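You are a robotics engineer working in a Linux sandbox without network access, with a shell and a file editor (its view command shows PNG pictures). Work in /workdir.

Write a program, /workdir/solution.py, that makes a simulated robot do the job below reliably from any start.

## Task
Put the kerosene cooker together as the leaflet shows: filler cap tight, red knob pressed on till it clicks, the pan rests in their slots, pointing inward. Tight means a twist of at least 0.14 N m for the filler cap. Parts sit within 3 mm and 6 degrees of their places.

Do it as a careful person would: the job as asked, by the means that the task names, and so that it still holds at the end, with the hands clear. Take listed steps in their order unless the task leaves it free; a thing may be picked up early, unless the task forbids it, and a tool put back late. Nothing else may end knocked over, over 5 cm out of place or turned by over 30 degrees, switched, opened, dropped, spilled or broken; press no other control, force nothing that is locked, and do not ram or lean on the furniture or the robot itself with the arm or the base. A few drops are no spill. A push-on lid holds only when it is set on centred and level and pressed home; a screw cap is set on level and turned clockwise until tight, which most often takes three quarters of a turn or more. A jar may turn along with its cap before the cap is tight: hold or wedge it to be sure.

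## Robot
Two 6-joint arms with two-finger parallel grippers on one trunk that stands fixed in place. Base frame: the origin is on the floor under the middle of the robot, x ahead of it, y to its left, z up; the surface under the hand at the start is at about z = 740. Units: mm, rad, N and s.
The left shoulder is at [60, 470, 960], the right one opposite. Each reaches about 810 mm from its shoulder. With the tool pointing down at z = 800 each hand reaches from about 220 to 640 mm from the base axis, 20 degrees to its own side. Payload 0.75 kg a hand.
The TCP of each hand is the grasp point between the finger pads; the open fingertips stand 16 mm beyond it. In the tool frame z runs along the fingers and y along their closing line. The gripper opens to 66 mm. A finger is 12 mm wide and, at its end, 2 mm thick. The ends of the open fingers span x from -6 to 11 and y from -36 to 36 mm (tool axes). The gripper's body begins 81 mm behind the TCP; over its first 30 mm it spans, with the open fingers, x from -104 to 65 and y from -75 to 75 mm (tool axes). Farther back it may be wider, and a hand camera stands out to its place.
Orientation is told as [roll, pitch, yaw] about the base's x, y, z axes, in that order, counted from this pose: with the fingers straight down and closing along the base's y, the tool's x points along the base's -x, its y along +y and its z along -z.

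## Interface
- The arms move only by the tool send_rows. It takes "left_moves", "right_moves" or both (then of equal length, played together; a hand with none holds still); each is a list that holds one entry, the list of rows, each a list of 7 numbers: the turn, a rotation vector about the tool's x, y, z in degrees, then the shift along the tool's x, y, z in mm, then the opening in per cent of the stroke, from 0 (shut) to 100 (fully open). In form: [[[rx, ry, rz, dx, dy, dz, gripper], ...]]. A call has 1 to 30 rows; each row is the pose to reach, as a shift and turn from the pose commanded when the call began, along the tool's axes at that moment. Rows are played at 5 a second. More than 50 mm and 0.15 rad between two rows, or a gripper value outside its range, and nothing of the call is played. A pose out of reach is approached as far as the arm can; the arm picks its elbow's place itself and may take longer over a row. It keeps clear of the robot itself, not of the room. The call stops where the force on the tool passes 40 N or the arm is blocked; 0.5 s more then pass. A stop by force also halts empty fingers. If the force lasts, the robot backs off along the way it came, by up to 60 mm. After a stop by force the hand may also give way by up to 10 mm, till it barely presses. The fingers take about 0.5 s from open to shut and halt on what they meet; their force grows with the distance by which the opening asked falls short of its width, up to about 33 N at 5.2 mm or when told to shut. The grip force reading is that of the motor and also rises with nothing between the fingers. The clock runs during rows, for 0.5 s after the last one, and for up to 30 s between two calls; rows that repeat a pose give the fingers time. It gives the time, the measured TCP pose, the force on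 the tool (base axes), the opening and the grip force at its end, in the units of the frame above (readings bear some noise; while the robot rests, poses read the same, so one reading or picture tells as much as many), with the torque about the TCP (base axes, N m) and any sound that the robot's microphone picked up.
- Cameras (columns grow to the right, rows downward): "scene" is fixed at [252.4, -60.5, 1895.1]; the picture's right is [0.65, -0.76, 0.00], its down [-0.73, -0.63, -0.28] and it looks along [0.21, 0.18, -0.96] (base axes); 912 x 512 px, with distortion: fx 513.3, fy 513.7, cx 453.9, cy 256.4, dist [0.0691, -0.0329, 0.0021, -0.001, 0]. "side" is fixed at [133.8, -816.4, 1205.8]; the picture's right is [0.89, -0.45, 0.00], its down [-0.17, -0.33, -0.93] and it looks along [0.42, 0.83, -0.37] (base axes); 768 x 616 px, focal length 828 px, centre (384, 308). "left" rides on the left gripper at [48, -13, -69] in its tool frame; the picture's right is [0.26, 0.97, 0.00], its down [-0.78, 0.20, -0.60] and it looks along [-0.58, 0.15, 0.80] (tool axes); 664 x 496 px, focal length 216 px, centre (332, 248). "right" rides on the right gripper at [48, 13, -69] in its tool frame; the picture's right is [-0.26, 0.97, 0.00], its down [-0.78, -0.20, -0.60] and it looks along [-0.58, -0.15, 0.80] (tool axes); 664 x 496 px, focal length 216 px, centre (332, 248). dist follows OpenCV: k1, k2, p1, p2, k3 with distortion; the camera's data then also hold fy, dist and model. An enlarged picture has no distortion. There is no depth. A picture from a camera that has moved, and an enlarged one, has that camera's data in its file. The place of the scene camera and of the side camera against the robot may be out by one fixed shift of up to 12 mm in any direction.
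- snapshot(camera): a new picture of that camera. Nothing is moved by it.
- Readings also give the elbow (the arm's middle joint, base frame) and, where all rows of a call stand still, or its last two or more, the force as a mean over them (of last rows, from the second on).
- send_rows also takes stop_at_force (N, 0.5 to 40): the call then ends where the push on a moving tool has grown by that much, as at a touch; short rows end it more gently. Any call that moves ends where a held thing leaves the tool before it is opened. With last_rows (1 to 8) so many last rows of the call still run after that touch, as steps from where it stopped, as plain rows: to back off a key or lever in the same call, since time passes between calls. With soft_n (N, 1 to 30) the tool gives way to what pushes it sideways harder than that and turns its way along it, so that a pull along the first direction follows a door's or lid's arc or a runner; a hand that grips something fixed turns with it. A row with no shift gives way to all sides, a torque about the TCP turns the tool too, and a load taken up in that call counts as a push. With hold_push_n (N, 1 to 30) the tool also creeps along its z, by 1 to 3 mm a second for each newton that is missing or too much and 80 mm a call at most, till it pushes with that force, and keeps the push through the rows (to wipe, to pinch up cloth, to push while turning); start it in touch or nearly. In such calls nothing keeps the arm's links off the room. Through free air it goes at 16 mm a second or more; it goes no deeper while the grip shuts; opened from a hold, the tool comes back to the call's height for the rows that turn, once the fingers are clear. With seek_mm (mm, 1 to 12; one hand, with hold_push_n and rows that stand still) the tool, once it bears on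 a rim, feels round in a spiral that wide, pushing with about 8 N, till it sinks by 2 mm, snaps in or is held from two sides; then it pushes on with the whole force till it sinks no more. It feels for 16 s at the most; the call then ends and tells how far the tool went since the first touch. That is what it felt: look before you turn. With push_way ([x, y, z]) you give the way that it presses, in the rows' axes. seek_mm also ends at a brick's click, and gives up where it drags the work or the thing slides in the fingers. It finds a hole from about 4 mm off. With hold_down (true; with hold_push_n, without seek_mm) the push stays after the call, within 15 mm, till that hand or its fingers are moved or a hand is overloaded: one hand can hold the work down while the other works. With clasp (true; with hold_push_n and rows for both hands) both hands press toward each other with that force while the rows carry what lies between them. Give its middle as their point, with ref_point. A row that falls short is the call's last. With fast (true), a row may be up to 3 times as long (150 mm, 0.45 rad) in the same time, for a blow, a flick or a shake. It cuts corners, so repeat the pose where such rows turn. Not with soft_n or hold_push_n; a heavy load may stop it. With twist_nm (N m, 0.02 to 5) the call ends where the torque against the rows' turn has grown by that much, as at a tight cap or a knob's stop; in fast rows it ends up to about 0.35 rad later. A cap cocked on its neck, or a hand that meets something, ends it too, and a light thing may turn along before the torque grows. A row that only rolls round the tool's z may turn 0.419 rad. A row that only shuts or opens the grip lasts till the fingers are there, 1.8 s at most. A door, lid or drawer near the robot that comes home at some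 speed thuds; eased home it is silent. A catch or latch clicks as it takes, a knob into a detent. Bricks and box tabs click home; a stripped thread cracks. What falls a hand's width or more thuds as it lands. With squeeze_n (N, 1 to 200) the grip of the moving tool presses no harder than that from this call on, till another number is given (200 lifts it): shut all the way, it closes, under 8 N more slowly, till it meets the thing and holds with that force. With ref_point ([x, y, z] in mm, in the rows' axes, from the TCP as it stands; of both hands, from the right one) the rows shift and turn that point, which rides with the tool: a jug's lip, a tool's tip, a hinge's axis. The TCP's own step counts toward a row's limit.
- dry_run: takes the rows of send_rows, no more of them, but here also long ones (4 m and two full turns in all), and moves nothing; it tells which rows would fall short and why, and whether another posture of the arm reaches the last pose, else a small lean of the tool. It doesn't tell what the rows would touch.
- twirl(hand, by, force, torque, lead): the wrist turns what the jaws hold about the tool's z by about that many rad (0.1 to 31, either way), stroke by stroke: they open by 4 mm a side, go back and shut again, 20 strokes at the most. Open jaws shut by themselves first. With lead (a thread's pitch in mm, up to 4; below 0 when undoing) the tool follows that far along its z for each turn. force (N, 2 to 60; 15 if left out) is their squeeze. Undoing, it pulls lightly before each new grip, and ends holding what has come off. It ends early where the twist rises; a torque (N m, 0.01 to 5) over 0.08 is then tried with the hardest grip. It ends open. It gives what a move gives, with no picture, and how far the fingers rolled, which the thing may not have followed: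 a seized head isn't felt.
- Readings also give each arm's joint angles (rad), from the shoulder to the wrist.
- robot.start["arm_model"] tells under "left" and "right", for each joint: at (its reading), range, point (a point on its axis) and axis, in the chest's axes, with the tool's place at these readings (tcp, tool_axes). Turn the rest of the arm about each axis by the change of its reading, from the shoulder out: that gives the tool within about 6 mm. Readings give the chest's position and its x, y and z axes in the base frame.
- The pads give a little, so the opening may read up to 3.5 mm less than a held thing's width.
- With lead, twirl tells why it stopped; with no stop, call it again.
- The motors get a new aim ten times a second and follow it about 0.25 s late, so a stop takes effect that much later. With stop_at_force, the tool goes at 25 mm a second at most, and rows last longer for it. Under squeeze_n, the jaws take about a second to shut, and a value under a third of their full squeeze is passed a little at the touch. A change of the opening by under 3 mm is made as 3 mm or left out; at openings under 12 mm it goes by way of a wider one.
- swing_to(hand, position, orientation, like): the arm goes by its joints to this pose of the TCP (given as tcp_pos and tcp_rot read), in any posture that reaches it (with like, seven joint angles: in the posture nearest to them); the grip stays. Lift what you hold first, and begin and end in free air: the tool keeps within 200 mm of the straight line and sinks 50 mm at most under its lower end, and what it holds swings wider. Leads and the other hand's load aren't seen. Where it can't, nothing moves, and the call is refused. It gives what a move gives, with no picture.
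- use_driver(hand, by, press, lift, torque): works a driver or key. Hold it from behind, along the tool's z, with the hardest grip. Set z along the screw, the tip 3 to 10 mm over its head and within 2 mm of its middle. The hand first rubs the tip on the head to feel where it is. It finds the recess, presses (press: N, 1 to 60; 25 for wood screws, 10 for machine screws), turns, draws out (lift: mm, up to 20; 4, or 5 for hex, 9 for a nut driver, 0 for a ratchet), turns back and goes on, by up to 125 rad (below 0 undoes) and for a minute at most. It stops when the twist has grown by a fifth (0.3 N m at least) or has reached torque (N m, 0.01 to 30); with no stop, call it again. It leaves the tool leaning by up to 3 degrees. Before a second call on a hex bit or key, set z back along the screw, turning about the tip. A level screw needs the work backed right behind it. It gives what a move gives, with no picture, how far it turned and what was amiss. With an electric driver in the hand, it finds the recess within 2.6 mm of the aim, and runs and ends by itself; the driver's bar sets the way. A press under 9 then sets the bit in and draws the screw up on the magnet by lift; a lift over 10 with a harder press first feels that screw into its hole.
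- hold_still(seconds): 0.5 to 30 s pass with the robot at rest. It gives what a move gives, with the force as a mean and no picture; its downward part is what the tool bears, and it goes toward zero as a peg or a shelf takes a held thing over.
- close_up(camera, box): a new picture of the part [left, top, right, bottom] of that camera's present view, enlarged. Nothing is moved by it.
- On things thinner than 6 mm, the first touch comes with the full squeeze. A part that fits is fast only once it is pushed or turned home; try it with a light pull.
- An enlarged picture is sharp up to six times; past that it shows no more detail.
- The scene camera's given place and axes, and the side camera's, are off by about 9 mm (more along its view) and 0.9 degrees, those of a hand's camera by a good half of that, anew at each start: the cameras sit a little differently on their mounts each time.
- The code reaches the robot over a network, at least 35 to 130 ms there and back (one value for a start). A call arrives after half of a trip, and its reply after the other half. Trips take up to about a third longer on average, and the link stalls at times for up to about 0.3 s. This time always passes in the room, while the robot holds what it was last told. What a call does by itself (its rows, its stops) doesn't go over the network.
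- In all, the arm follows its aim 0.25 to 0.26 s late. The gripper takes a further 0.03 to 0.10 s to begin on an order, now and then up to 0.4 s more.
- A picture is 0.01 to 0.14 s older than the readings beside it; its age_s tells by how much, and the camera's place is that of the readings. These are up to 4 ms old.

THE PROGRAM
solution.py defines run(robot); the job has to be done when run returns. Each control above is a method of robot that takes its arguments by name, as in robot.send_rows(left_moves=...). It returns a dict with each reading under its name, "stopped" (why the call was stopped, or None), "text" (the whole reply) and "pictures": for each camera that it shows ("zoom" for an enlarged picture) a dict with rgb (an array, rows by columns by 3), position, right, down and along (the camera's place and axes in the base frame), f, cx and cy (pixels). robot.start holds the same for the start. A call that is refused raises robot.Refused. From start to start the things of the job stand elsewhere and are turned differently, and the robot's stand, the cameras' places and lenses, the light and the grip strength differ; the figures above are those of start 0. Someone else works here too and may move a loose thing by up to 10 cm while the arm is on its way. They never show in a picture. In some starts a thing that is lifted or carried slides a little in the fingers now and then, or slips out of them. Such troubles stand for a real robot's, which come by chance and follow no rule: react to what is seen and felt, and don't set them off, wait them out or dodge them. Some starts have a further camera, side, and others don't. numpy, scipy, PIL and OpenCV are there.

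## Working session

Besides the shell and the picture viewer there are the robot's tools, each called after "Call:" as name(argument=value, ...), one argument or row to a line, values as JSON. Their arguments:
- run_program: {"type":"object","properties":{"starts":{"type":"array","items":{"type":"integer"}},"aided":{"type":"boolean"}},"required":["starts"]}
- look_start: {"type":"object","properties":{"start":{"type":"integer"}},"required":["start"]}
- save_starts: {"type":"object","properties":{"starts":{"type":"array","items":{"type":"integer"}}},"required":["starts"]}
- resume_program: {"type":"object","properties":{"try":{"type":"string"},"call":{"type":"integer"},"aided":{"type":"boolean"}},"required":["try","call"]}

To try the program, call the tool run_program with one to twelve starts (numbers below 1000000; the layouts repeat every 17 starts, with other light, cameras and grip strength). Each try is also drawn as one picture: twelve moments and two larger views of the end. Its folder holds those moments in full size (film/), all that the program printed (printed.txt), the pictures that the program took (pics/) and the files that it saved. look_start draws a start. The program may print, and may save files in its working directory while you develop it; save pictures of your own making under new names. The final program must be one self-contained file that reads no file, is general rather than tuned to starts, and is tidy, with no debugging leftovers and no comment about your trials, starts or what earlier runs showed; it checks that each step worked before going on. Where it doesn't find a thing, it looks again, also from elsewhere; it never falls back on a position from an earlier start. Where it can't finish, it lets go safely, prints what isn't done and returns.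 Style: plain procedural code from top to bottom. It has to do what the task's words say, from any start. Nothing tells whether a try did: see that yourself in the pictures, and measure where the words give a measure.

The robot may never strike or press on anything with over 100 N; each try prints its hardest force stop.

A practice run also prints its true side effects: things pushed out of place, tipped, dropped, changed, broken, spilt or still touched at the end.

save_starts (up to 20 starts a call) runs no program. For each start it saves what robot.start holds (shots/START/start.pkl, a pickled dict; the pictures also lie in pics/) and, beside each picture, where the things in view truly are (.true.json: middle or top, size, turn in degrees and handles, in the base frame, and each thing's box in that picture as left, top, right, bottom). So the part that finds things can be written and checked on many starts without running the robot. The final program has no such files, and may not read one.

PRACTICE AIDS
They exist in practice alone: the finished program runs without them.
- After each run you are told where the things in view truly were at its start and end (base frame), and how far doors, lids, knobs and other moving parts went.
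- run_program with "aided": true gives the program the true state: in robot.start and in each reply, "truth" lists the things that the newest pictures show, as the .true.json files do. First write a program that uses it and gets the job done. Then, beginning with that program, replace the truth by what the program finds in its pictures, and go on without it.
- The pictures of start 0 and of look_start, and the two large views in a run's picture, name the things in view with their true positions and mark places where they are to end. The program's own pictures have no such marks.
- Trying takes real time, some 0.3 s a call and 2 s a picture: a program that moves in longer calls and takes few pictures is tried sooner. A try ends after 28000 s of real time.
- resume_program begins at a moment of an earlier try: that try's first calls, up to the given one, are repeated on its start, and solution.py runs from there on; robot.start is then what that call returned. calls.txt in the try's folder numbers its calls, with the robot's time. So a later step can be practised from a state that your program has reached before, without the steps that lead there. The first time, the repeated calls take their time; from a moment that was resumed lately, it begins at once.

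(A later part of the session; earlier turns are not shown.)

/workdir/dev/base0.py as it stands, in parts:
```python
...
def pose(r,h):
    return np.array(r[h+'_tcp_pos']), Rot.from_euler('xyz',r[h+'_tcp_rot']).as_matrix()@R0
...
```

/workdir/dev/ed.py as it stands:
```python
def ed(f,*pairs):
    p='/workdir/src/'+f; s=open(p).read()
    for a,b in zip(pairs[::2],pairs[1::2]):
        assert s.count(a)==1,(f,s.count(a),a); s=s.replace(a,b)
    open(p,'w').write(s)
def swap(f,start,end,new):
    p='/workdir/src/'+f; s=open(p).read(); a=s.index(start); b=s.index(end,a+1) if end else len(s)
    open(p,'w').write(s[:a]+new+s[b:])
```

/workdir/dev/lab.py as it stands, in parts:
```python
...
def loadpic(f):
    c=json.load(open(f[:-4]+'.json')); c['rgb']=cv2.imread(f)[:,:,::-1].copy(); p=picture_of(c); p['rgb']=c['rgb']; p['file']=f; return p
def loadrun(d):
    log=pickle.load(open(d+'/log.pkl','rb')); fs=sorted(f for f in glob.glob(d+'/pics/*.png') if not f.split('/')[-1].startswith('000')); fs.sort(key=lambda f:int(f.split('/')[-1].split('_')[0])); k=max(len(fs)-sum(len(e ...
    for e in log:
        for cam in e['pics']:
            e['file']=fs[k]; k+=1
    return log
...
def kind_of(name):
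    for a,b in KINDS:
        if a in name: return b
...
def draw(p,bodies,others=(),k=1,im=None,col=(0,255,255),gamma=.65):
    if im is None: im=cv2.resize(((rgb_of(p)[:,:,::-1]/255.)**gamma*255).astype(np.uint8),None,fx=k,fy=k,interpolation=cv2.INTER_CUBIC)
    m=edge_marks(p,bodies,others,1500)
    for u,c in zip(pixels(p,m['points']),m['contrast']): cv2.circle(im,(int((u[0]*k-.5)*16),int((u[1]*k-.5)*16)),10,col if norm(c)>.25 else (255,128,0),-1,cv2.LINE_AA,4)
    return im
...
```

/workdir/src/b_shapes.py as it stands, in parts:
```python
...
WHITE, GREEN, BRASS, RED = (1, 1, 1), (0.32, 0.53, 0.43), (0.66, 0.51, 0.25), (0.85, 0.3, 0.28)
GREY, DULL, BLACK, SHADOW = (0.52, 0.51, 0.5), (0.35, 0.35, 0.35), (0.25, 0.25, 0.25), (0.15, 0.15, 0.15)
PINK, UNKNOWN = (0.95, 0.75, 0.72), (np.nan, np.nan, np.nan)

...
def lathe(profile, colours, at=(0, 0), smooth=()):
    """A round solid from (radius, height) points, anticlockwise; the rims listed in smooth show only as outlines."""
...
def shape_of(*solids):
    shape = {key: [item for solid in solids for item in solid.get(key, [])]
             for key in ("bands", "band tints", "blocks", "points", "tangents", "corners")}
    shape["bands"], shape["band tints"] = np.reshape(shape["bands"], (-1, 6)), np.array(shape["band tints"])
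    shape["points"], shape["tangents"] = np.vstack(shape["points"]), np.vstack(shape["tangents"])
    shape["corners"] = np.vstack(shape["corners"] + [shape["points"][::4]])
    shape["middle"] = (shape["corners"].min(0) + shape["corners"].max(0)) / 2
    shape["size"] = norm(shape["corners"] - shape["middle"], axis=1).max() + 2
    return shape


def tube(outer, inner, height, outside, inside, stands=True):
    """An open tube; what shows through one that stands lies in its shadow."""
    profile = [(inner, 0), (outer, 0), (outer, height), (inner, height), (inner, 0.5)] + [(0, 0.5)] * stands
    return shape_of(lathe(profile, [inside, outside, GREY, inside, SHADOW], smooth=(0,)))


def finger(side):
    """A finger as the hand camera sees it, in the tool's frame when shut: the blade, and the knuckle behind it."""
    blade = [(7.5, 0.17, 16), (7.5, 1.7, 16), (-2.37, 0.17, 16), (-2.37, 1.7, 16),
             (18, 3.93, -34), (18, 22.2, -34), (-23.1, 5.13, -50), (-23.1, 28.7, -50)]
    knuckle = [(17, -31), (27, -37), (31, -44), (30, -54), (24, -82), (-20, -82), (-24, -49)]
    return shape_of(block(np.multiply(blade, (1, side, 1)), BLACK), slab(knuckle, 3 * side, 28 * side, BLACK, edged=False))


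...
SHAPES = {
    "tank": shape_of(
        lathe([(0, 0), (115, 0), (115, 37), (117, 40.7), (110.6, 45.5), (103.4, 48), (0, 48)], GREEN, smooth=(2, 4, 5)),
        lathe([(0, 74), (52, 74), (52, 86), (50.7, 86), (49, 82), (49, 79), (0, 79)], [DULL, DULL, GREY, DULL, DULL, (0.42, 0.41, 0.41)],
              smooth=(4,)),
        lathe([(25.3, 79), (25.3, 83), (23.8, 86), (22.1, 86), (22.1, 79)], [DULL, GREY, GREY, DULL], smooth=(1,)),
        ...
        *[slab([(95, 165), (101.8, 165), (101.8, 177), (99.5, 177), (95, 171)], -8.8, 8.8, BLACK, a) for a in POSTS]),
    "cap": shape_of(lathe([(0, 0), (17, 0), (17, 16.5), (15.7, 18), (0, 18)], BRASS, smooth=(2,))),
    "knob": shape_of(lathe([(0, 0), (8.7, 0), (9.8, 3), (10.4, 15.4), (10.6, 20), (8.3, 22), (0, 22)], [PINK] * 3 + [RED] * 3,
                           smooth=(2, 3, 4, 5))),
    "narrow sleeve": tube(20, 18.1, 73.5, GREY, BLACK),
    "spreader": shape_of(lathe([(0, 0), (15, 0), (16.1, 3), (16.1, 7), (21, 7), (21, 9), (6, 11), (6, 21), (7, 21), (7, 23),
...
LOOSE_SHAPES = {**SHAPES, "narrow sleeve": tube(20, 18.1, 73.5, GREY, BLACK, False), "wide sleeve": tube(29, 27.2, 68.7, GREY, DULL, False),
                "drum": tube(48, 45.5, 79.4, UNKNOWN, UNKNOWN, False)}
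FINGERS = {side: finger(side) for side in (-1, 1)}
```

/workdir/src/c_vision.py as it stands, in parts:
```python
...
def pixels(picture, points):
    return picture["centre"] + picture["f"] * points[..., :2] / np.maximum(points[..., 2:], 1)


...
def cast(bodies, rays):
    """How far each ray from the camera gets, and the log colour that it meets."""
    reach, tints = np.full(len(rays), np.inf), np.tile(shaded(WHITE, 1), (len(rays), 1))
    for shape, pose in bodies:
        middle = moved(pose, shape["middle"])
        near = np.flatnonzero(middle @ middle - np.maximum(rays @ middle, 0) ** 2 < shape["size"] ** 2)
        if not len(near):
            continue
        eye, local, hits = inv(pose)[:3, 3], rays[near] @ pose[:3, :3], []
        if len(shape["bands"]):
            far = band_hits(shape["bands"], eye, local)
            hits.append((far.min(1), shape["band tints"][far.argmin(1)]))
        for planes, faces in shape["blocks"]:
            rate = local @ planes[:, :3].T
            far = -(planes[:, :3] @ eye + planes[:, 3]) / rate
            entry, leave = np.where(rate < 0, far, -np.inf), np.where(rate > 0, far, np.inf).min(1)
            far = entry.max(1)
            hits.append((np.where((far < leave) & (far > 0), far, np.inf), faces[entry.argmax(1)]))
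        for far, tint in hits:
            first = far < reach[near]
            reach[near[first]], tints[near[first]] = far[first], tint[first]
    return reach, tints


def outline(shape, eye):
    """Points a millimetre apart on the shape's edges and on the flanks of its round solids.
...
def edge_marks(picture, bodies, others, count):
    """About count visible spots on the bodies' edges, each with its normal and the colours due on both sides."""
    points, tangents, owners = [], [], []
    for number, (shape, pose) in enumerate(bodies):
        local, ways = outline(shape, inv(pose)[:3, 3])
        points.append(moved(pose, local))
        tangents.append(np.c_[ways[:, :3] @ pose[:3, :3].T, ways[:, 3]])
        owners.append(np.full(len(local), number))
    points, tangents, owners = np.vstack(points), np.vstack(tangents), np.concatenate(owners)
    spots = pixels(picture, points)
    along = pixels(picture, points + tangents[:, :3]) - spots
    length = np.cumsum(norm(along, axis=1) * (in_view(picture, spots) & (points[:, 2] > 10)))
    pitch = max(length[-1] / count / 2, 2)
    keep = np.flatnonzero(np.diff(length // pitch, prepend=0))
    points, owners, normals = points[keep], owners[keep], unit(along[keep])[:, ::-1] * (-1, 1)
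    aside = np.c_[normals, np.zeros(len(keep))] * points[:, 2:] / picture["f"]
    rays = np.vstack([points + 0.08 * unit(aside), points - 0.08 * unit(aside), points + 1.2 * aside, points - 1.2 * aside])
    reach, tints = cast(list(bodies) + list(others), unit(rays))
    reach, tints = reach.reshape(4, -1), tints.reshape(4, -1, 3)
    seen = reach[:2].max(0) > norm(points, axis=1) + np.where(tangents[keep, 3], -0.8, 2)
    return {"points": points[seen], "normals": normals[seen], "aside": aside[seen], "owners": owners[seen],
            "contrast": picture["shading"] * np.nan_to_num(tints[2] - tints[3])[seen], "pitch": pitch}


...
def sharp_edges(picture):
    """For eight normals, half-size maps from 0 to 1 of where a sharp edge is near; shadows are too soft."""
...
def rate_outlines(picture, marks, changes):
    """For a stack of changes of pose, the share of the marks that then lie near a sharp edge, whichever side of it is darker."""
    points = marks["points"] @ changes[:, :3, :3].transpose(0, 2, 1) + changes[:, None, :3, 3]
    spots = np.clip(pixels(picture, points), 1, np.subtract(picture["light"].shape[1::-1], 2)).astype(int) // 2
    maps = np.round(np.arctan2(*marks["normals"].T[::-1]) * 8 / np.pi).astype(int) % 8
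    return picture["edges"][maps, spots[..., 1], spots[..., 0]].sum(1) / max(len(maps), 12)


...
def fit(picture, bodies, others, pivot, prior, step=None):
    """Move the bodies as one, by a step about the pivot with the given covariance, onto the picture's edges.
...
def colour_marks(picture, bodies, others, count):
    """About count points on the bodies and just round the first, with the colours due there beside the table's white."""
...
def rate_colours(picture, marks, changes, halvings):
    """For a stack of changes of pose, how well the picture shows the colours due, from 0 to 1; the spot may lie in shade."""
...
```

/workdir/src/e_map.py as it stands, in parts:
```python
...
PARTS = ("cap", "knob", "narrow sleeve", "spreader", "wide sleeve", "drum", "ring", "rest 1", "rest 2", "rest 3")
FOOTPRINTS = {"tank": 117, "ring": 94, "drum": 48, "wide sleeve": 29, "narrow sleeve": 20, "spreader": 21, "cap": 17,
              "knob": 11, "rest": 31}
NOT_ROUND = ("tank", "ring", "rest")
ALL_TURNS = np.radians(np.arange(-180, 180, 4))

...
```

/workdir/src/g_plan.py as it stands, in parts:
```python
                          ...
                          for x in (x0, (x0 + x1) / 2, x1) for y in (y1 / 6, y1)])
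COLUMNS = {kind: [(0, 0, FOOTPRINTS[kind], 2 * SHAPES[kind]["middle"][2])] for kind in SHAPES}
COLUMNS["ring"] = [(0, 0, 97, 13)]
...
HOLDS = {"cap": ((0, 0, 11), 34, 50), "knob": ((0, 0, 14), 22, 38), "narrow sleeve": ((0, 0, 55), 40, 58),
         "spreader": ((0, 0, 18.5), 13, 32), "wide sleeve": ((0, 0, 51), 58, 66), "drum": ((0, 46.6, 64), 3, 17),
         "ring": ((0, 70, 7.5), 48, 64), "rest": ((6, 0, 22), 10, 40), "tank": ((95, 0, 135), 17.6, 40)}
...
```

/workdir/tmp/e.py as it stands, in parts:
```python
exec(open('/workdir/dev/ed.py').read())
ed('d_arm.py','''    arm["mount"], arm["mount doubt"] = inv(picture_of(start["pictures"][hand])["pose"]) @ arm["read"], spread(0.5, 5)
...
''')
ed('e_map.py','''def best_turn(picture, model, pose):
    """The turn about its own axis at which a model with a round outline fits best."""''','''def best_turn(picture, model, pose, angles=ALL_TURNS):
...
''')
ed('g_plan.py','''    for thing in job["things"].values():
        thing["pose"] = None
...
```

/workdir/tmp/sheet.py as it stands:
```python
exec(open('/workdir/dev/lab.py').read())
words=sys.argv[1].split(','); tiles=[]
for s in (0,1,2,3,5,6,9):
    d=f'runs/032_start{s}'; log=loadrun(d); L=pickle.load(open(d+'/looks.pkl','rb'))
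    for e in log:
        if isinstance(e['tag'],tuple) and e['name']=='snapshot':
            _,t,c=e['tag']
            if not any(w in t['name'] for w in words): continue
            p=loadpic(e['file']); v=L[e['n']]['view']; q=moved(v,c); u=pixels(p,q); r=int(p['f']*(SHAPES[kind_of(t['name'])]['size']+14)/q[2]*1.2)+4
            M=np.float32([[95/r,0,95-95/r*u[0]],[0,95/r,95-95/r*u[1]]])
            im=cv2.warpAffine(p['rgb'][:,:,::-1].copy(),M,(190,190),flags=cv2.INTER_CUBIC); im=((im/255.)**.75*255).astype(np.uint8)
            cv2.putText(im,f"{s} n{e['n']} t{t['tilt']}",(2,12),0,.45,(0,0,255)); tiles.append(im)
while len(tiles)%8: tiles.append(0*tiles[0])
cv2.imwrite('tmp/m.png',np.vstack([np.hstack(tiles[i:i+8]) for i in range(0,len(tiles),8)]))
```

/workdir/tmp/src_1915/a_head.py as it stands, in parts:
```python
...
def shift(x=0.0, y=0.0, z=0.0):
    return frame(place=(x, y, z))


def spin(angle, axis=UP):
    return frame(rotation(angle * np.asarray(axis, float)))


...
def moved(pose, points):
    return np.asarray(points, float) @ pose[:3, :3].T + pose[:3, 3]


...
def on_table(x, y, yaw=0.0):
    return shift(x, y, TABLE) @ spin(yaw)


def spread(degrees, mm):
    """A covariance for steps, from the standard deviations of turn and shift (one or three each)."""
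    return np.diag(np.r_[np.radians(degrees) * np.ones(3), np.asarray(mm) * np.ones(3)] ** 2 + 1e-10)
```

```bash
cd /workdir; cp -r src src_031b
python3 - <<'E'
exec(open('/workdir/dev/ed.py').read())
ed('b_shapes.py',
'''    shape["size"] = norm(shape["corners"] - shape["middle"], axis=1).max() + 2
    return shape
''','''    shape["size"], shape["frame"] = norm(shape["corners"] - shape["middle"], axis=1).max() + 2, np.eye(4)
    return shape


def tipped(shape, degrees):
    """The shape turned by so much about z, tipped over about y, and laid down with its middle over the origin."""
    tip = spin(np.pi / 2, (0, 1, 0)) @ spin(np.radians(degrees))
    tip = shift(*-moved(tip, shape["middle"])[:2], -moved(tip, shape["corners"])[:, 2].min()) @ tip
    return dict(shape, tip=tip, frame=tip @ shape["frame"], corners=moved(tip, shape["corners"]), middle=moved(tip, shape["middle"]))
''',
'''    "cap": shape_of(lathe([(0, 0), (17, 0), (17, 16.5), (15.7, 18), (0, 18)], BRASS, smooth=(2,))),
    "knob": shape_of(lathe([(0, 0), (8.7, 0), (9.8, 3), (10.4, 15.4), (10.6, 20), (8.3, 22), (0, 22)], [PINK] * 3 + [RED] * 3,
                           smooth=(2, 3, 4, 5))),
''','''    "cap": shape_of(lathe([(0, 14), (14, 14), (14, 0), (17, 0), (17, 16.5), (15.7, 18), (0, 18)], [BRASS, BRONZE] + [BRASS] * 4, smooth=(4,))),
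    "knob": shape_of(lathe([(0, 12), (3.7, 12), (3.7, 0), (8.7, 0), (9.8, 3), (10.4, 15.4), (10.6, 20), (8.3, 22), (0, 22)],
                           [MAROON, MAROON, RED, PINK, PINK, RED, RED, RED], smooth=(4, 5, 6, 7))),
''',
'''PINK, UNKNOWN = (0.95, 0.75, 0.72), (np.nan, np.nan, np.nan)''',
'''PINK, MAROON, BRONZE, UNKNOWN = (0.95, 0.75, 0.72), (0.45, 0.13, 0.12), (0.45, 0.32, 0.12), (np.nan, np.nan, np.nan)''',
'''FINGERS = {side''','''
# A part that has fallen over is a kind of its own: the kind that one quarter turn makes of it, and the side that it fell to.
FALLEN = {"lying cap": ("cap", 0), "upturned cap": ("lying cap", 0), "lying knob": ("knob", 0), "upturned knob": ("lying knob", 0),
          "lying narrow sleeve": ("narrow sleeve", 0), "lying wide sleeve": ("wide sleeve", 0), "lying drum": ("drum", 0),
          "upended rest": ("rest", 0), "left-side rest": ("upended rest", 90), "right-side rest": ("upended rest", -90)}
for fallen, (righted, fell_to) in FALLEN.items():
    SHAPES[fallen] = LOOSE_SHAPES[fallen] = tipped(LOOSE_SHAPES[righted], fell_to)
FINGERS = {side''')
ed('c_vision.py',
'''        eye, local, hits = inv(pose)[:3, 3], rays[near] @ pose[:3, :3], []
''','''        pose = pose @ shape["frame"]
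        eye, local, hits = inv(pose)[:3, 3], rays[near] @ pose[:3, :3], []
''',
'''        local, ways = outline(shape, inv(pose)[:3, 3])
''','''        pose = pose @ shape["frame"]
        local, ways = outline(shape, inv(pose)[:3, 3])
''')
ed('g_plan.py','''COLUMNS = {kind: [(0, 0, FOOTPRINTS[kind], 2 * SHAPES[kind]["middle"][2])] for kind in SHAPES}''','''COLUMNS = {kind: [(0, 0, FOOTPRINTS[kind], 2 * SHAPES[kind]["middle"][2])] for kind in SHAPES}''')
ed('e_map.py','''FOOTPRINTS = {"tank": 117, "ring": 94, "drum": 48, "wide sleeve": 29, "narrow sleeve": 20, "spreader": 21, "cap": 17,
              "knob": 11, "rest": 31}
NOT_ROUND = ("tank", "ring", "rest")
''','''FOOTPRINTS = {**{kind: norm(shape["corners"][:, :2], axis=1).max() for kind, shape in SHAPES.items()}, "tank": 117}
NOT_ROUND = ("tank", "ring", "rest", *[kind for kind in FALLEN if not kind.startswith("upturned")])
''')
E
cat > tmp/st1.py <<'E'
exec(open('/workdir/dev/lab.py').read())
print({k:round(v,1) for k,v in FOOTPRINTS.items()}); print({k:SHAPES[k]['middle'] for k in FALLEN})
def family(b): return [k for k in SHAPES if k.endswith(b)]
words=sys.argv[1].split(','); tiles=[]
for s in (0,1,2,3,5,6,9):
    d=f'runs/032_start{s}'; log=loadrun(d); L=pickle.load(open(d+'/looks.pkl','rb'))
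    for e in log:
        if isinstance(e['tag'],tuple) and e['name']=='snapshot':
            _,t,c=e['tag']
            if not any(w in t['name'] for w in words) or (t['centre'][2]>782): continue
            p=loadpic(e['file']); l=L[e['n']]; v=l['view']; base=kind_of(t['name'])
            others=[(FINGERS[sd],l['mount']@shift(0,sd*l['width']/2)) for sd in(-1,1)]+[(SHAPES[a],v@T) for a,T in l['things']]
            p['white']=np.percentile(p['light'][::4,::4].reshape(-1,3),70,axis=0); p['edges']=sharp_edges(p)
            res={}
            for k in family(base):
                best=None
                for a in np.radians(range(0,360,30 if k in NOT_ROUND else 360)):
                    body=v@on_table(*c[:2],a); r=fit(p,[(SHAPES[k],body)],others,body,spread((0,0,12*(k in NOT_ROUND)),(6,6,1.5)))
                    r['body']=r['change']@body; Ln=r['length'].sum(); r['gain']=Ln*(r['score']-.4)
                    if best is None or r['gain']>best['gain']: best=r
                B=[(SHAPES[k],best['body'])]
                best['col']=rate_colours(p,colour_marks(p,B,others,600),np.eye(4)[None],0)[0]; best['edge']=rate_outlines(p,edge_marks(p,B,others,200),np.eye(4)[None])[0]
                res[k]=best
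            k=max(res,key=lambda k:res[k]['gain'])
            print(s,e['n'],base,t['tilt'],'=>',k,' | '.join(f"{a[:6]} {r['score']:.2f} L{r['length'].sum():.0f} g{r['gain']:.0f} c{r['col']:.2f} e{r['edge']:.2f}" for a,r in res.items()))
            q=moved(v,c); u=pixels(p,q); r=int(p['f']*(SHAPES[base]['size']+14)/q[2]*1.2)+4
            im=draw(p,[(SHAPES[k],res[k]['body'])],others,k=3); M=np.float32([[95/r/3,0,95-95/r*u[0]],[0,95/r/3,95-95/r*u[1]]])
            im=cv2.warpAffine(im,M,(190,190),flags=cv2.INTER_CUBIC); cv2.putText(im,f"{s} n{e['n']} t{t['tilt']} {k[:5]}",(2,12),0,.45,(0,0,255)); tiles.append(im)
while len(tiles)%8: tiles.append(0*tiles[0])
cv2.imwrite('tmp/m.png',np.vstack([np.hstack(tiles[i:i+8]) for i in range(0,len(tiles),8)]))
E
time python3 tmp/st1.py cap,knob
```

```text
{'tank': 117, 'cap': np.float64(17.0), 'knob': np.float64(10.6), 'narrow sleeve': np.float64(20.0), 'spreader': np.float64(21.0), 'wide sleeve': np.float64(29.0), 'drum': np.float64(48.0), 'ring': np.float64(94.0), 'rest': np.float64(31.4), 'lying cap': np.float64(19.2), 'upturned cap': np.float64(17.0), 'lying knob': np.float64(14.0), 'upturned knob': np.float64(10.6), 'lying narrow sleeve': np.float64(41.8), 'lying wide sleeve': np.float64(45.0), 'lying drum': np.float64(62.3), 'upended rest': np.float64(18.2), 'left-side rest': np.float64(35.6), 'right-side rest': np.float64(35.6)}
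{'lying cap': array([ 0.,  0., 17.]), 'upturned cap': array([0., 0., 9.]), 'lying knob': array([ 0.  ,  0.  , 10.57]), 'upturned knob': array([ 0.,  0., 11.]), 'lying narrow sleeve': array([ 0.  ,  0.  , 19.99]), 'lying wide sleeve': array([ 0.  ,  0.  , 28.99]), 'lying drum': array([ 0.,  0., 48.]), 'upended rest': array([ 0.,  0., 31.]), 'left-side rest': array([0., 0., 5.]), 'right-side rest': array([0., 0., 5.])}
0 234 cap 180 => upturned cap cap 0.89 L212 g104 c0.63 e0.98 | lying  0.51 L230 g26 c0.66 e0.68 | upturn 0.90 L278 g138 c0.74 e0.96
0 237 cap 180 => upturned cap cap 0.82 L228 g95 c0.60 e0.97 | lying  0.57 L162 g28 c0.61 e0.69 | upturn 0.81 L295 g120 c0.75 e0.93
0 240 knob 85 => lying knob knob 0.35 L114 g-6 c0.72 e0.79 | lying  0.65 L148 g37 c0.37 e0.90 | upturn 0.32 L183 g-14 c0.47 e0.57
0 243 knob 85 => lying knob knob 0.64 L116 g28 c0.70 e0.88 | lying  0.77 L158 g58 c0.37 e0.82 | upturn 0.40 L186 g1 c0.50 e0.71
1 222 cap 0 => cap cap 0.72 L176 g57 c0.74 e0.97 | lying  0.48 L183 g14 c0.64 e0.53 | upturn 0.49 L216 g19 c0.71 e0.89
1 225 cap 0 => cap cap 0.68 L249 g70 c0.72 e0.94 | lying  0.44 L179 g8 c0.77 e0.74 | upturn 0.47 L332 g24 c0.67 e0.79
2 230 cap 0 => cap cap 0.75 L243 g84 c0.83 e0.96 | lying  0.44 L177 g8 c0.79 e0.65 | upturn 0.47 L324 g22 c0.70 e0.81
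2 233 cap 0 => cap cap 0.73 L238 g79 c0.81 e0.97 | lying  0.45 L174 g8 c0.77 e0.64 | upturn 0.48 L315 g24 c0.65 e0.83
2 236 knob 0 => knob knob 0.30 L152 g-15 c0.38 e0.41 | lying  0.27 L134 g-18 c0.46 e0.33 | upturn 0.16 L218 g-52 c0.40 e0.34
2 239 knob 0 => lying knob knob 0.20 L170 g-34 c0.31 e0.35 | lying  0.15 L138 g-34 c0.39 e0.42 | upturn 0.11 L252 g-72 c0.38 e0.26
3 235 cap 180 => upturned cap cap 0.70 L249 g76 c0.69 e0.97 | lying  0.43 L188 g7 c0.68 e0.67 | upturn 0.74 L328 g110 c0.72 e0.94
3 238 cap 180 => upturned cap cap 0.73 L272 g90 c0.68 e0.98 | lying  0.44 L204 g7 c0.67 e0.70 | upturn 0.74 L366 g123 c0.72 e0.93
3 241 knob 0 => knob knob 0.65 L114 g28 c0.86 e0.94 | lying  0.49 L118 g11 c0.35 e0.62 | upturn 0.51 L197 g23 c0.56 e0.74
3 244 knob 0 => knob knob 0.62 L128 g29 c0.82 e0.92 | lying  0.44 L118 g5 c0.53 e0.71 | upturn 0.44 L202 g8 c0.55 e0.74
5 249 cap 180 => upturned cap cap 0.70 L224 g68 c0.68 e0.98 | lying  0.54 L157 g22 c0.65 e0.65 | upturn 0.80 L293 g117 c0.67 e0.97
5 252 cap 180 => upturned cap cap 0.72 L227 g72 c0.65 e0.98 | lying  0.53 L159 g20 c0.62 e0.66 | upturn 0.71 L296 g92 c0.66 e0.94
5 255 knob 180 => upturned knob knob 0.92 L74 g38 c0.75 e0.98 | lying  0.50 L100 g10 c0.30 e0.77 | upturn 0.85 L144 g65 c0.61 e0.85
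5 258 knob 180 => upturned knob knob 0.90 L118 g59 c0.73 e0.98 | lying  0.49 L124 g12 c0.42 e0.72 | upturn 0.83 L190 g81 c0.53 e0.84
6 245 knob 84 => upturned knob knob 0.46 L86 g5 c0.58 e0.72 | lying  0.49 L80 g7 c0.42 e0.59 | upturn 0.45 L158 g8 c0.43 e0.58
6 248 knob 84 => lying knob knob 0.59 L88 g17 c0.64 e0.85 | lying  0.73 L118 g38 c0.34 e0.87 | upturn 0.31 L172 g-15 c0.44 e0.70
9 251 cap 91 => lying cap cap 0.31 L238 g-22 c0.55 e0.56 | lying  0.65 L258 g64 c0.60 e0.76 | upturn 0.30 L322 g-31 c0.44 e0.52
9 254 cap 91 => lying cap cap 0.44 L236 g9 c0.59 e0.73 | lying  0.71 L256 g80 c0.60 e0.82 | upturn 0.33 L315 g-21 c0.49 e0.64
9 257 knob 180 => upturned knob knob 0.56 L118 g19 c0.50 e0.92 | lying  0.49 L122 g11 c0.26 e0.61 | upturn 0.66 L201 g53 c0.38 e0.82
9 260 knob 180 => upturned knob knob 0.69 L118 g35 c0.59 e0.97 | lying  0.49 L130 g11 c0.34 e0.66 | upturn 0.69 L196 g58 c0.42 e0.81
real	0m27.749s
user	0m27.751s
sys	0m0.310s
```

View /workdir/tmp/m.png

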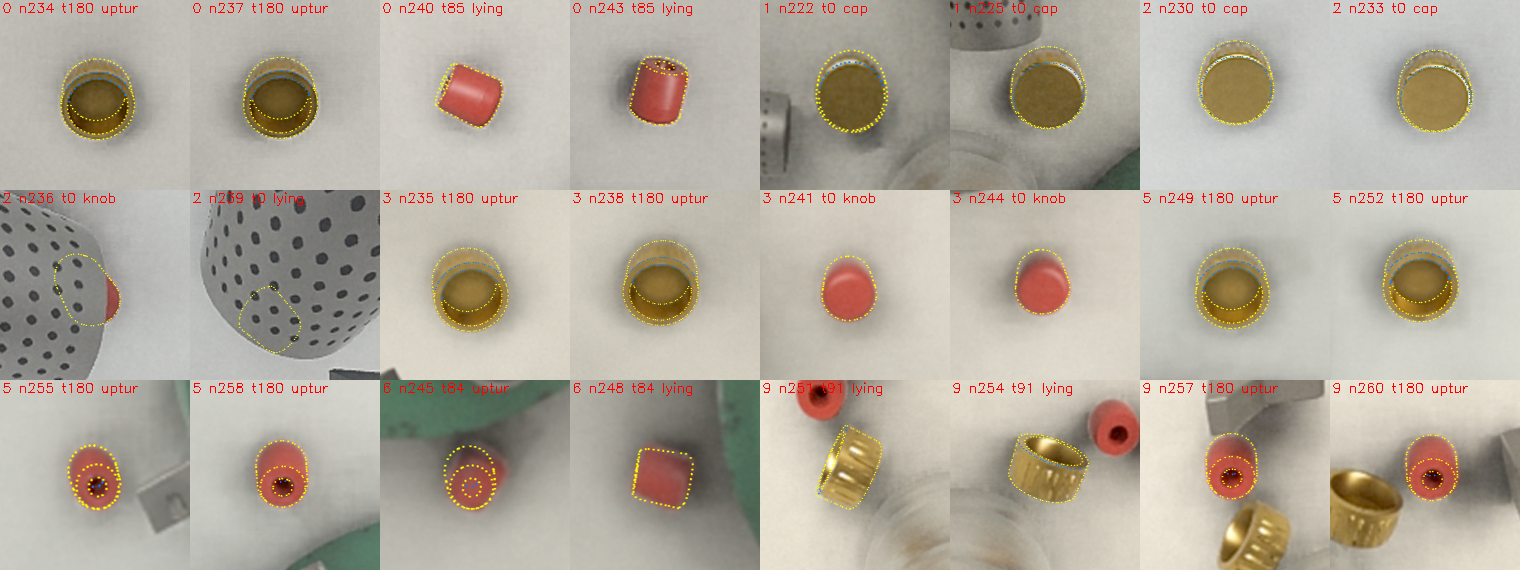

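```bash
cd /workdir; python3 - <<'E'
exec(open('/workdir/dev/ed.py').read())
ed('b_shapes.py',
'''    "knob": shape_of(lathe([(0, 12), (3.7, 12), (3.7, 0), (8.7, 0), (9.8, 3), (10.4, 15.4), (10.6, 20), (8.3, 22), (0, 22)],
                           [MAROON, MAROON, RED, PINK, PINK, RED, RED, RED], smooth=(4, 5, 6, 7))),
''','''    "knob": red_knob(PINK),
''',
'''def finger(side):''','''def red_knob(foot):
    """The knob; the foot of one that stands mirrors the table."""
    profile = [(0, 12), (3.7, 12), (3.7, 0), (8.7, 0), (9.8, 3), (10.4, 15.4), (10.6, 20), (8.3, 22), (0, 22)]
    return shape_of(lathe(profile, [MAROON, MAROON, RED, foot, foot, RED, RED, RED], smooth=(4, 5, 6, 7)))


def finger(side):''',
'''                "drum": tube(48, 45.5, 79.4, UNKNOWN, UNKNOWN, False)}''','''                "drum": tube(48, 45.5, 79.4, UNKNOWN, UNKNOWN, False), "knob": red_knob(RED)}''')
E
python3 tmp/st1.py knob | tail -n +3;  time python3 tmp/st1.py rest,sleeve | tail -n +3
```

```text
0 240 knob 85 => lying knob knob 0.37 L120 g-4 c0.73 e0.79 | lying  0.80 L138 g55 c0.76 e0.90 | upturn 0.34 L169 g-10 c0.64 e0.62
0 243 knob 85 => lying knob knob 0.64 L116 g28 c0.70 e0.88 | lying  0.87 L145 g68 c0.74 e0.82 | upturn 0.44 L170 g7 c0.68 e0.71
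2 236 knob 0 => lying knob knob 0.30 L152 g-15 c0.38 e0.41 | lying  0.32 L184 g-15 c0.29 e0.46 | upturn 0.25 L203 g-30 c0.28 e0.43
2 239 knob 0 => knob knob 0.21 L170 g-33 c0.31 e0.34 | lying  0.00 L140 g-55 c0.23 e0.27 | upturn 0.05 L203 g-71 c0.22 e0.33
3 241 knob 0 => knob knob 0.65 L114 g28 c0.86 e0.94 | lying  0.50 L116 g12 c0.69 e0.67 | upturn 0.54 L176 g24 c0.70 e0.74
3 244 knob 0 => knob knob 0.61 L128 g27 c0.82 e0.92 | lying  0.48 L122 g9 c0.68 e0.63 | upturn 0.42 L181 g4 c0.66 e0.73
5 255 knob 180 => upturned knob knob 0.92 L74 g38 c0.75 e0.98 | lying  0.51 L74 g8 c0.71 e0.87 | upturn 0.95 L131 g72 c0.78 e0.85
5 258 knob 180 => upturned knob knob 0.90 L118 g59 c0.73 e0.98 | lying  0.48 L150 g11 c0.72 e0.74 | upturn 0.93 L171 g91 c0.77 e0.84
6 245 knob 84 => upturned knob knob 0.46 L86 g5 c0.58 e0.72 | lying  0.46 L110 g6 c0.56 e0.76 | upturn 0.46 L144 g8 c0.49 e0.58
6 248 knob 84 => lying knob knob 0.58 L88 g16 c0.64 e0.84 | lying  0.69 L118 g35 c0.60 e0.87 | upturn 0.40 L151 g-0 c0.53 e0.69
9 257 knob 180 => upturned knob knob 0.56 L118 g19 c0.50 e0.92 | lying  0.39 L152 g-1 c0.51 e0.73 | upturn 0.74 L179 g61 c0.52 e0.82
9 260 knob 180 => upturned knob knob 0.70 L120 g36 c0.59 e0.97 | lying  0.46 L160 g10 c0.52 e0.70 | upturn 0.72 L177 g57 c0.57 e0.82
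0 194 narrow sleeve 90 => lying narrow sleeve narrow 0.24 L482 g-75 c0.38 e0.34 | lying  0.62 L418 g93 c0.71 e0.67
0 197 narrow sleeve 90 => lying narrow sleeve narrow 0.21 L536 g-102 c0.47 e0.27 | lying  0.70 L474 g142 c0.68 e0.83
0 206 wide sleeve 90 => lying wide sleeve wide s 0.25 L690 g-106 c0.51 e0.49 | lying  0.65 L620 g153 c0.71 e0.84
0 209 wide sleeve 90 => lying wide sleeve wide s 0.17 L757 g-171 c0.46 e0.29 | lying  0.45 L452 g22 c0.60 e0.66
0 226 rest 90 => left-side rest rest 0.50 L189 g19 c0.73 e0.45 | upende 0.50 L211 g20 c0.53 e0.46 | left-s 0.75 L216 g76 c0.83 e0.84 | right- 0.56 L185 g30 c0.78 e0.74
0 229 rest 90 => left-side rest rest 0.42 L259 g5 c0.72 e0.52 | upende 0.34 L218 g-13 c0.68 e0.37 | left-s 0.89 L248 g122 c0.86 e0.89 | right- 0.65 L193 g48 c0.83 e0.79
1 181 narrow sleeve 90 => lying narrow sleeve narrow 0.23 L568 g-98 c0.27 e0.36 | lying  0.53 L300 g38 c0.58 e0.66
1 184 narrow sleeve 90 => lying narrow sleeve narrow 0.26 L598 g-86 c0.31 e0.32 | lying  0.49 L491 g45 c0.51 e0.75
1 193 wide sleeve 90 => lying wide sleeve wide s 0.18 L963 g-216 c0.44 e0.30 | lying  0.56 L813 g128 c0.60 e0.83
1 196 wide sleeve 90 => lying wide sleeve wide s 0.16 L824 g-200 c0.35 e0.26 | lying  0.64 L599 g142 c0.52 e0.82
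1 208 rest 90 => upended rest rest 0.33 L230 g-16 c0.64 e0.44 | upende 0.77 L229 g84 c0.84 e0.69 | left-s 0.33 L248 g-19 c0.64 e0.33 | right- 0.37 L256 g-7 c0.65 e0.30
1 211 rest 90 => upended rest rest 0.50 L228 g23 c0.60 e0.45 | upende 0.89 L208 g102 c0.79 e0.76 | left-s 0.34 L257 g-16 c0.51 e0.41 | right- 0.33 L251 g-19 c0.59 e0.40
1 214 rest 90 => left-side rest rest 0.34 L228 g-13 c0.63 e0.34 | upende 0.32 L198 g-16 c0.69 e0.37 | left-s 0.67 L256 g69 c0.82 e0.82 | right- 0.50 L288 g28 c0.43 e0.60
1 217 rest 90 => left-side rest rest 0.43 L277 g8 c0.57 e0.44 | upende 0.38 L255 g-6 c0.58 e0.37 | left-s 0.97 L266 g152 c0.63 e0.84 | right- 0.65 L275 g68 c0.53 e0.62
2 182 narrow sleeve 0 => narrow sleeve narrow 0.69 L460 g132 c0.68 e0.85 | lying  0.26 L252 g-35 c0.40 e0.32
2 185 narrow sleeve 0 => narrow sleeve narrow 0.70 L462 g137 c0.69 e0.86 | lying  0.23 L250 g-42 c0.41 e0.33
2 194 wide sleeve 90 => lying wide sleeve wide s 0.21 L790 g-147 c0.40 e0.38 | lying  0.58 L622 g113 c0.60 e0.76
2 197 wide sleeve 90 => lying wide sleeve wide s 0.24 L766 g-120 c0.46 e0.41 | lying  0.57 L714 g122 c0.67 e0.90
2 209 rest 90 => left-side rest rest 0.40 L330 g-1 c0.55 e0.41 | upende 0.32 L263 g-21 c0.47 e0.37 | left-s 0.59 L280 g53 c0.52 e0.67 | right- 0.37 L279 g-9 c0.51 e0.47
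2 212 rest 90 => left-side rest rest 0.29 L282 g-32 c0.60 e0.48 | upende 0.30 L265 g-27 c0.58 e0.37 | left-s 0.68 L292 g82 c0.60 e0.71 | right- 0.47 L315 g23 c0.57 e0.55
2 215 rest 90 => right-side rest rest 0.38 L296 g-5 c0.60 e0.54 | upende 0.29 L247 g-27 c0.46 e0.27 | left-s 0.50 L331 g34 c0.62 e0.57 | right- 0.65 L347 g87 c0.57 e0.83
2 218 rest 90 => right-side rest rest 0.33 L266 g-19 c0.57 e0.45 | upende 0.31 L265 g-23 c0.50 e0.34 | left-s 0.45 L286 g15 c0.64 e0.58 | right- 0.63 L296 g68 c0.65 e0.68
2 221 rest 90 => left-side rest rest 0.27 L267 g-35 c0.42 e0.30 | upende 0.29 L248 g-28 c0.62 e0.31 | left-s 0.87 L281 g133 c0.72 e0.82 | right- 0.49 L280 g24 c0.55 e0.61
2 224 rest 90 => left-side rest rest 0.47 L340 g24 c0.70 e0.55 | upende 0.47 L298 g22 c0.66 e0.54 | left-s 0.78 L339 g128 c0.81 e0.89 | right- 0.45 L400 g21 c0.54 e0.59
3 188 narrow sleeve 90 => lying narrow sleeve narrow 0.19 L560 g-118 c0.36 e0.33 | lying  0.49 L454 g41 c0.76 e0.78
3 191 narrow sleeve 90 => lying narrow sleeve narrow 0.18 L570 g-125 c0.39 e0.33 | lying  0.43 L486 g14 c0.68 e0.76
3 200 wide sleeve 0 => wide sleeve wide s 0.45 L714 g38 c0.59 e0.86 | lying  0.34 L332 g-19 c0.47 e0.57
3 203 wide sleeve 0 => wide sleeve wide s 0.45 L726 g34 c0.55 e0.84 | lying  0.26 L332 g-46 c0.52 e0.53
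3 215 rest 90 => left-side rest rest 0.32 L291 g-22 c0.63 e0.43 | upende 0.27 L274 g-35 c0.60 e0.41 | left-s 0.57 L346 g59 c0.80 e0.80 | right- 0.41 L315 g4 c0.71 e0.66
3 218 rest 90 => left-side rest rest 0.32 L293 g-23 c0.74 e0.55 | upende 0.25 L277 g-42 c0.55 e0.53 | left-s 0.74 L316 g107 c0.85 e0.78 | right- 0.53 L289 g38 c0.74 e0.64
3 221 rest 90 => left-side rest rest 0.37 L302 g-8 c0.66 e0.37 | upende 0.30 L290 g-28 c0.71 e0.33 | left-s 0.85 L308 g137 c0.81 e0.91 | right- 0.52 L309 g37 c0.75 e0.69
3 224 rest 90 => left-side rest rest 0.42 L304 g7 c0.69 e0.43 | upende 0.24 L304 g-49 c0.69 e0.28 | left-s 0.94 L298 g162 c0.78 e0.85 | right- 0.55 L309 g47 c0.71 e0.56
3 227 rest 0 => rest rest 0.74 L263 g89 c0.73 e0.81 | upende 0.48 L249 g20 c0.66 e0.57 | left-s 0.27 L284 g-38 c0.62 e0.35 | right- 0.32 L258 g-22 c0.66 e0.46
3 230 rest 0 => rest rest 0.87 L274 g129 c0.78 e0.82 | upende 0.36 L248 g-11 c0.68 e0.54 | left-s 0.29 L295 g-33 c0.72 e0.37 | right- 0.32 L274 g-22 c0.68 e0.49
5 197 narrow sleeve 90 => lying narrow sleeve narrow 0.17 L516 g-118 c0.24 e0.31 | lying  0.55 L276 g43 c0.54 e0.75
5 200 narrow sleeve 90 => lying narrow sleeve narrow 0.20 L493 g-96 c0.32 e0.41 | lying  0.49 L442 g40 c0.45 e0.71
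5 209 wide sleeve 0 => wide sleeve wide s 0.54 L660 g92 c0.62 e0.85 | lying  0.23 L306 g-51 c0.51 e0.40
5 212 wide sleeve 0 => wide sleeve wide s 0.46 L634 g39 c0.39 e0.90 | lying  0.28 L288 g-34 c0.38 e0.42
5 223 rest 0 => rest rest 0.73 L260 g86 c0.81 e0.83 | upende 0.39 L220 g-2 c0.72 e0.62 | left-s 0.30 L280 g-28 c0.56 e0.38 | right- 0.34 L287 g-16 c0.63 e0.39
5 226 rest 0 => rest rest 0.77 L269 g99 c0.85 e0.76 | upende 0.37 L264 g-7 c0.63 e0.53 | left-s 0.34 L274 g-16 c0.60 e0.32 | right- 0.31 L277 g-26 c0.53 e0.31
5 232 rest 90 => left-side rest rest 0.30 L259 g-26 c0.76 e0.37 | upende 0.31 L227 g-21 c0.63 e0.34 | left-s 0.74 L256 g88 c0.84 e0.81 | right- 0.49 L254 g23 c0.66 e0.61
5 235 rest 90 => left-side rest rest 0.34 L245 g-14 c0.69 e0.32 | upende 0.28 L238 g-29 c0.52 e0.29 | left-s 0.64 L240 g58 c0.74 e0.75 | right- 0.45 L269 g13 c0.63 e0.62
5 240 rest 90 => left-side rest rest 0.30 L270 g-28 c0.55 e0.25 | upende 0.24 L236 g-39 c0.53 e0.24 | left-s 0.60 L279 g57 c0.73 e0.78 | right- 0.46 L267 g17 c0.60 e0.55
5 243 rest 90 => left-side rest rest 0.19 L293 g-62 c0.62 e0.26 | upende 0.25 L249 g-38 c0.53 e0.38 | left-s 0.55 L268 g39 c0.62 e0.79 | right- 0.39 L266 g-2 c0.53 e0.66
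6 197 narrow sleeve 0 => narrow sleeve narrow 0.50 L554 g56 c0.71 e0.90 | lying  0.40 L476 g1 c0.32 e0.51
6 200 narrow sleeve 0 => narrow sleeve narrow 0.53 L653 g84 c0.64 e0.86 | lying  0.25 L559 g-84 c0.35 e0.44
6 209 wide sleeve 0 => wide sleeve wide s 0.42 L668 g12 c0.75 e0.86 | lying  0.22 L308 g-54 c0.50 e0.44
6 212 wide sleeve 0 => wide sleeve wide s 0.40 L665 g-2 c0.74 e0.85 | lying  0.22 L304 g-55 c0.51 e0.42
6 224 rest 90 => right-side rest rest 0.33 L278 g-19 c0.73 e0.40 | upende 0.35 L271 g-13 c0.54 e0.55 | left-s 0.55 L307 g47 c0.66 e0.65 | right- 0.76 L331 g119 c0.75 e0.75
6 227 rest 90 => right-side rest rest 0.41 L286 g2 c0.70 e0.45 | upende 0.37 L267 g-8 c0.67 e0.50 | left-s 0.64 L297 g71 c0.64 e0.65 | right- 0.95 L286 g158 c0.76 e0.86
6 230 rest 90 => left-side rest rest 0.54 L229 g33 c0.75 e0.56 | upende 0.27 L282 g-37 c0.64 e0.32 | left-s 0.87 L301 g142 c0.85 e0.82 | right- 0.44 L295 g12 c0.66 e0.58
6 233 rest 90 => left-side rest rest 0.40 L257 g-1 c0.67 e0.50 | upende 0.30 L188 g-19 c0.56 e0.52 | left-s 0.77 L292 g108 c0.78 e0.82 | right- 0.51 L283 g30 c0.67 e0.63
9 198 narrow sleeve 90 => lying narrow sleeve narrow 0.21 L519 g-99 c0.44 e0.35 | lying  0.48 L459 g38 c0.70 e0.75
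9 201 narrow sleeve 90 => lying narrow sleeve narrow 0.17 L578 g-133 c0.31 e0.32 | lying  0.62 L310 g69 c0.74 e0.82
9 210 wide sleeve 180 => wide sleeve wide s 0.47 L624 g42 c0.73 e0.89 | lying  0.28 L284 g-34 c0.45 e0.42
9 213 wide sleeve 180 => wide sleeve wide s 0.57 L680 g114 c0.74 e0.90 | lying  0.28 L310 g-37 c0.48 e0.50
9 225 rest 90 => left-side rest rest 0.49 L320 g28 c0.36 e0.44 | upende 0.35 L260 g-12 c0.66 e0.66 | left-s 0.57 L347 g58 c0.78 e0.87 | right- 0.46 L271 g16 c0.66 e0.72
9 228 rest 90 => left-side rest rest 0.49 L303 g26 c0.74 e0.48 | upende 0.50 L294 g28 c0.74 e0.57 | left-s 0.98 L311 g179 c0.85 e0.90 | right- 0.66 L314 g80 c0.75 e0.68
9 234 rest 90 => upended rest rest 0.29 L254 g-28 c0.55 e0.39 | upende 0.53 L211 g28 c0.62 e0.67 | left-s 0.35 L276 g-15 c0.58 e0.41 | right- 0.30 L243 g-24 c0.63 e0.44
9 237 rest 90 => upended rest rest 0.48 L284 g23 c0.66 e0.66 | upende 0.59 L258 g50 c0.73 e0.78 | left-s 0.41 L306 g4 c0.57 e0.47 | right- 0.40 L333 g1 c0.52 e0.49
9 242 rest 62 => left-side rest rest 0.52 L214 g26 c0.74 e0.60 | upende 0.38 L195 g-3 c0.54 e0.47 | left-s 0.63 L172 g39 c0.82 e0.68 | right- 0.51 L176 g20 c0.74 e0.66
9 245 rest 62 => left-side rest rest 0.42 L211 g4 c0.79 e0.58 | upende 0.40 L223 g-1 c0.78 e0.44 | left-s 0.69 L162 g47 c0.85 e0.63 | right- 0.53 L206 g26 c0.80 e0.51
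real	4m34.117s
user	4m36.050s
sys	0m3.060s
```

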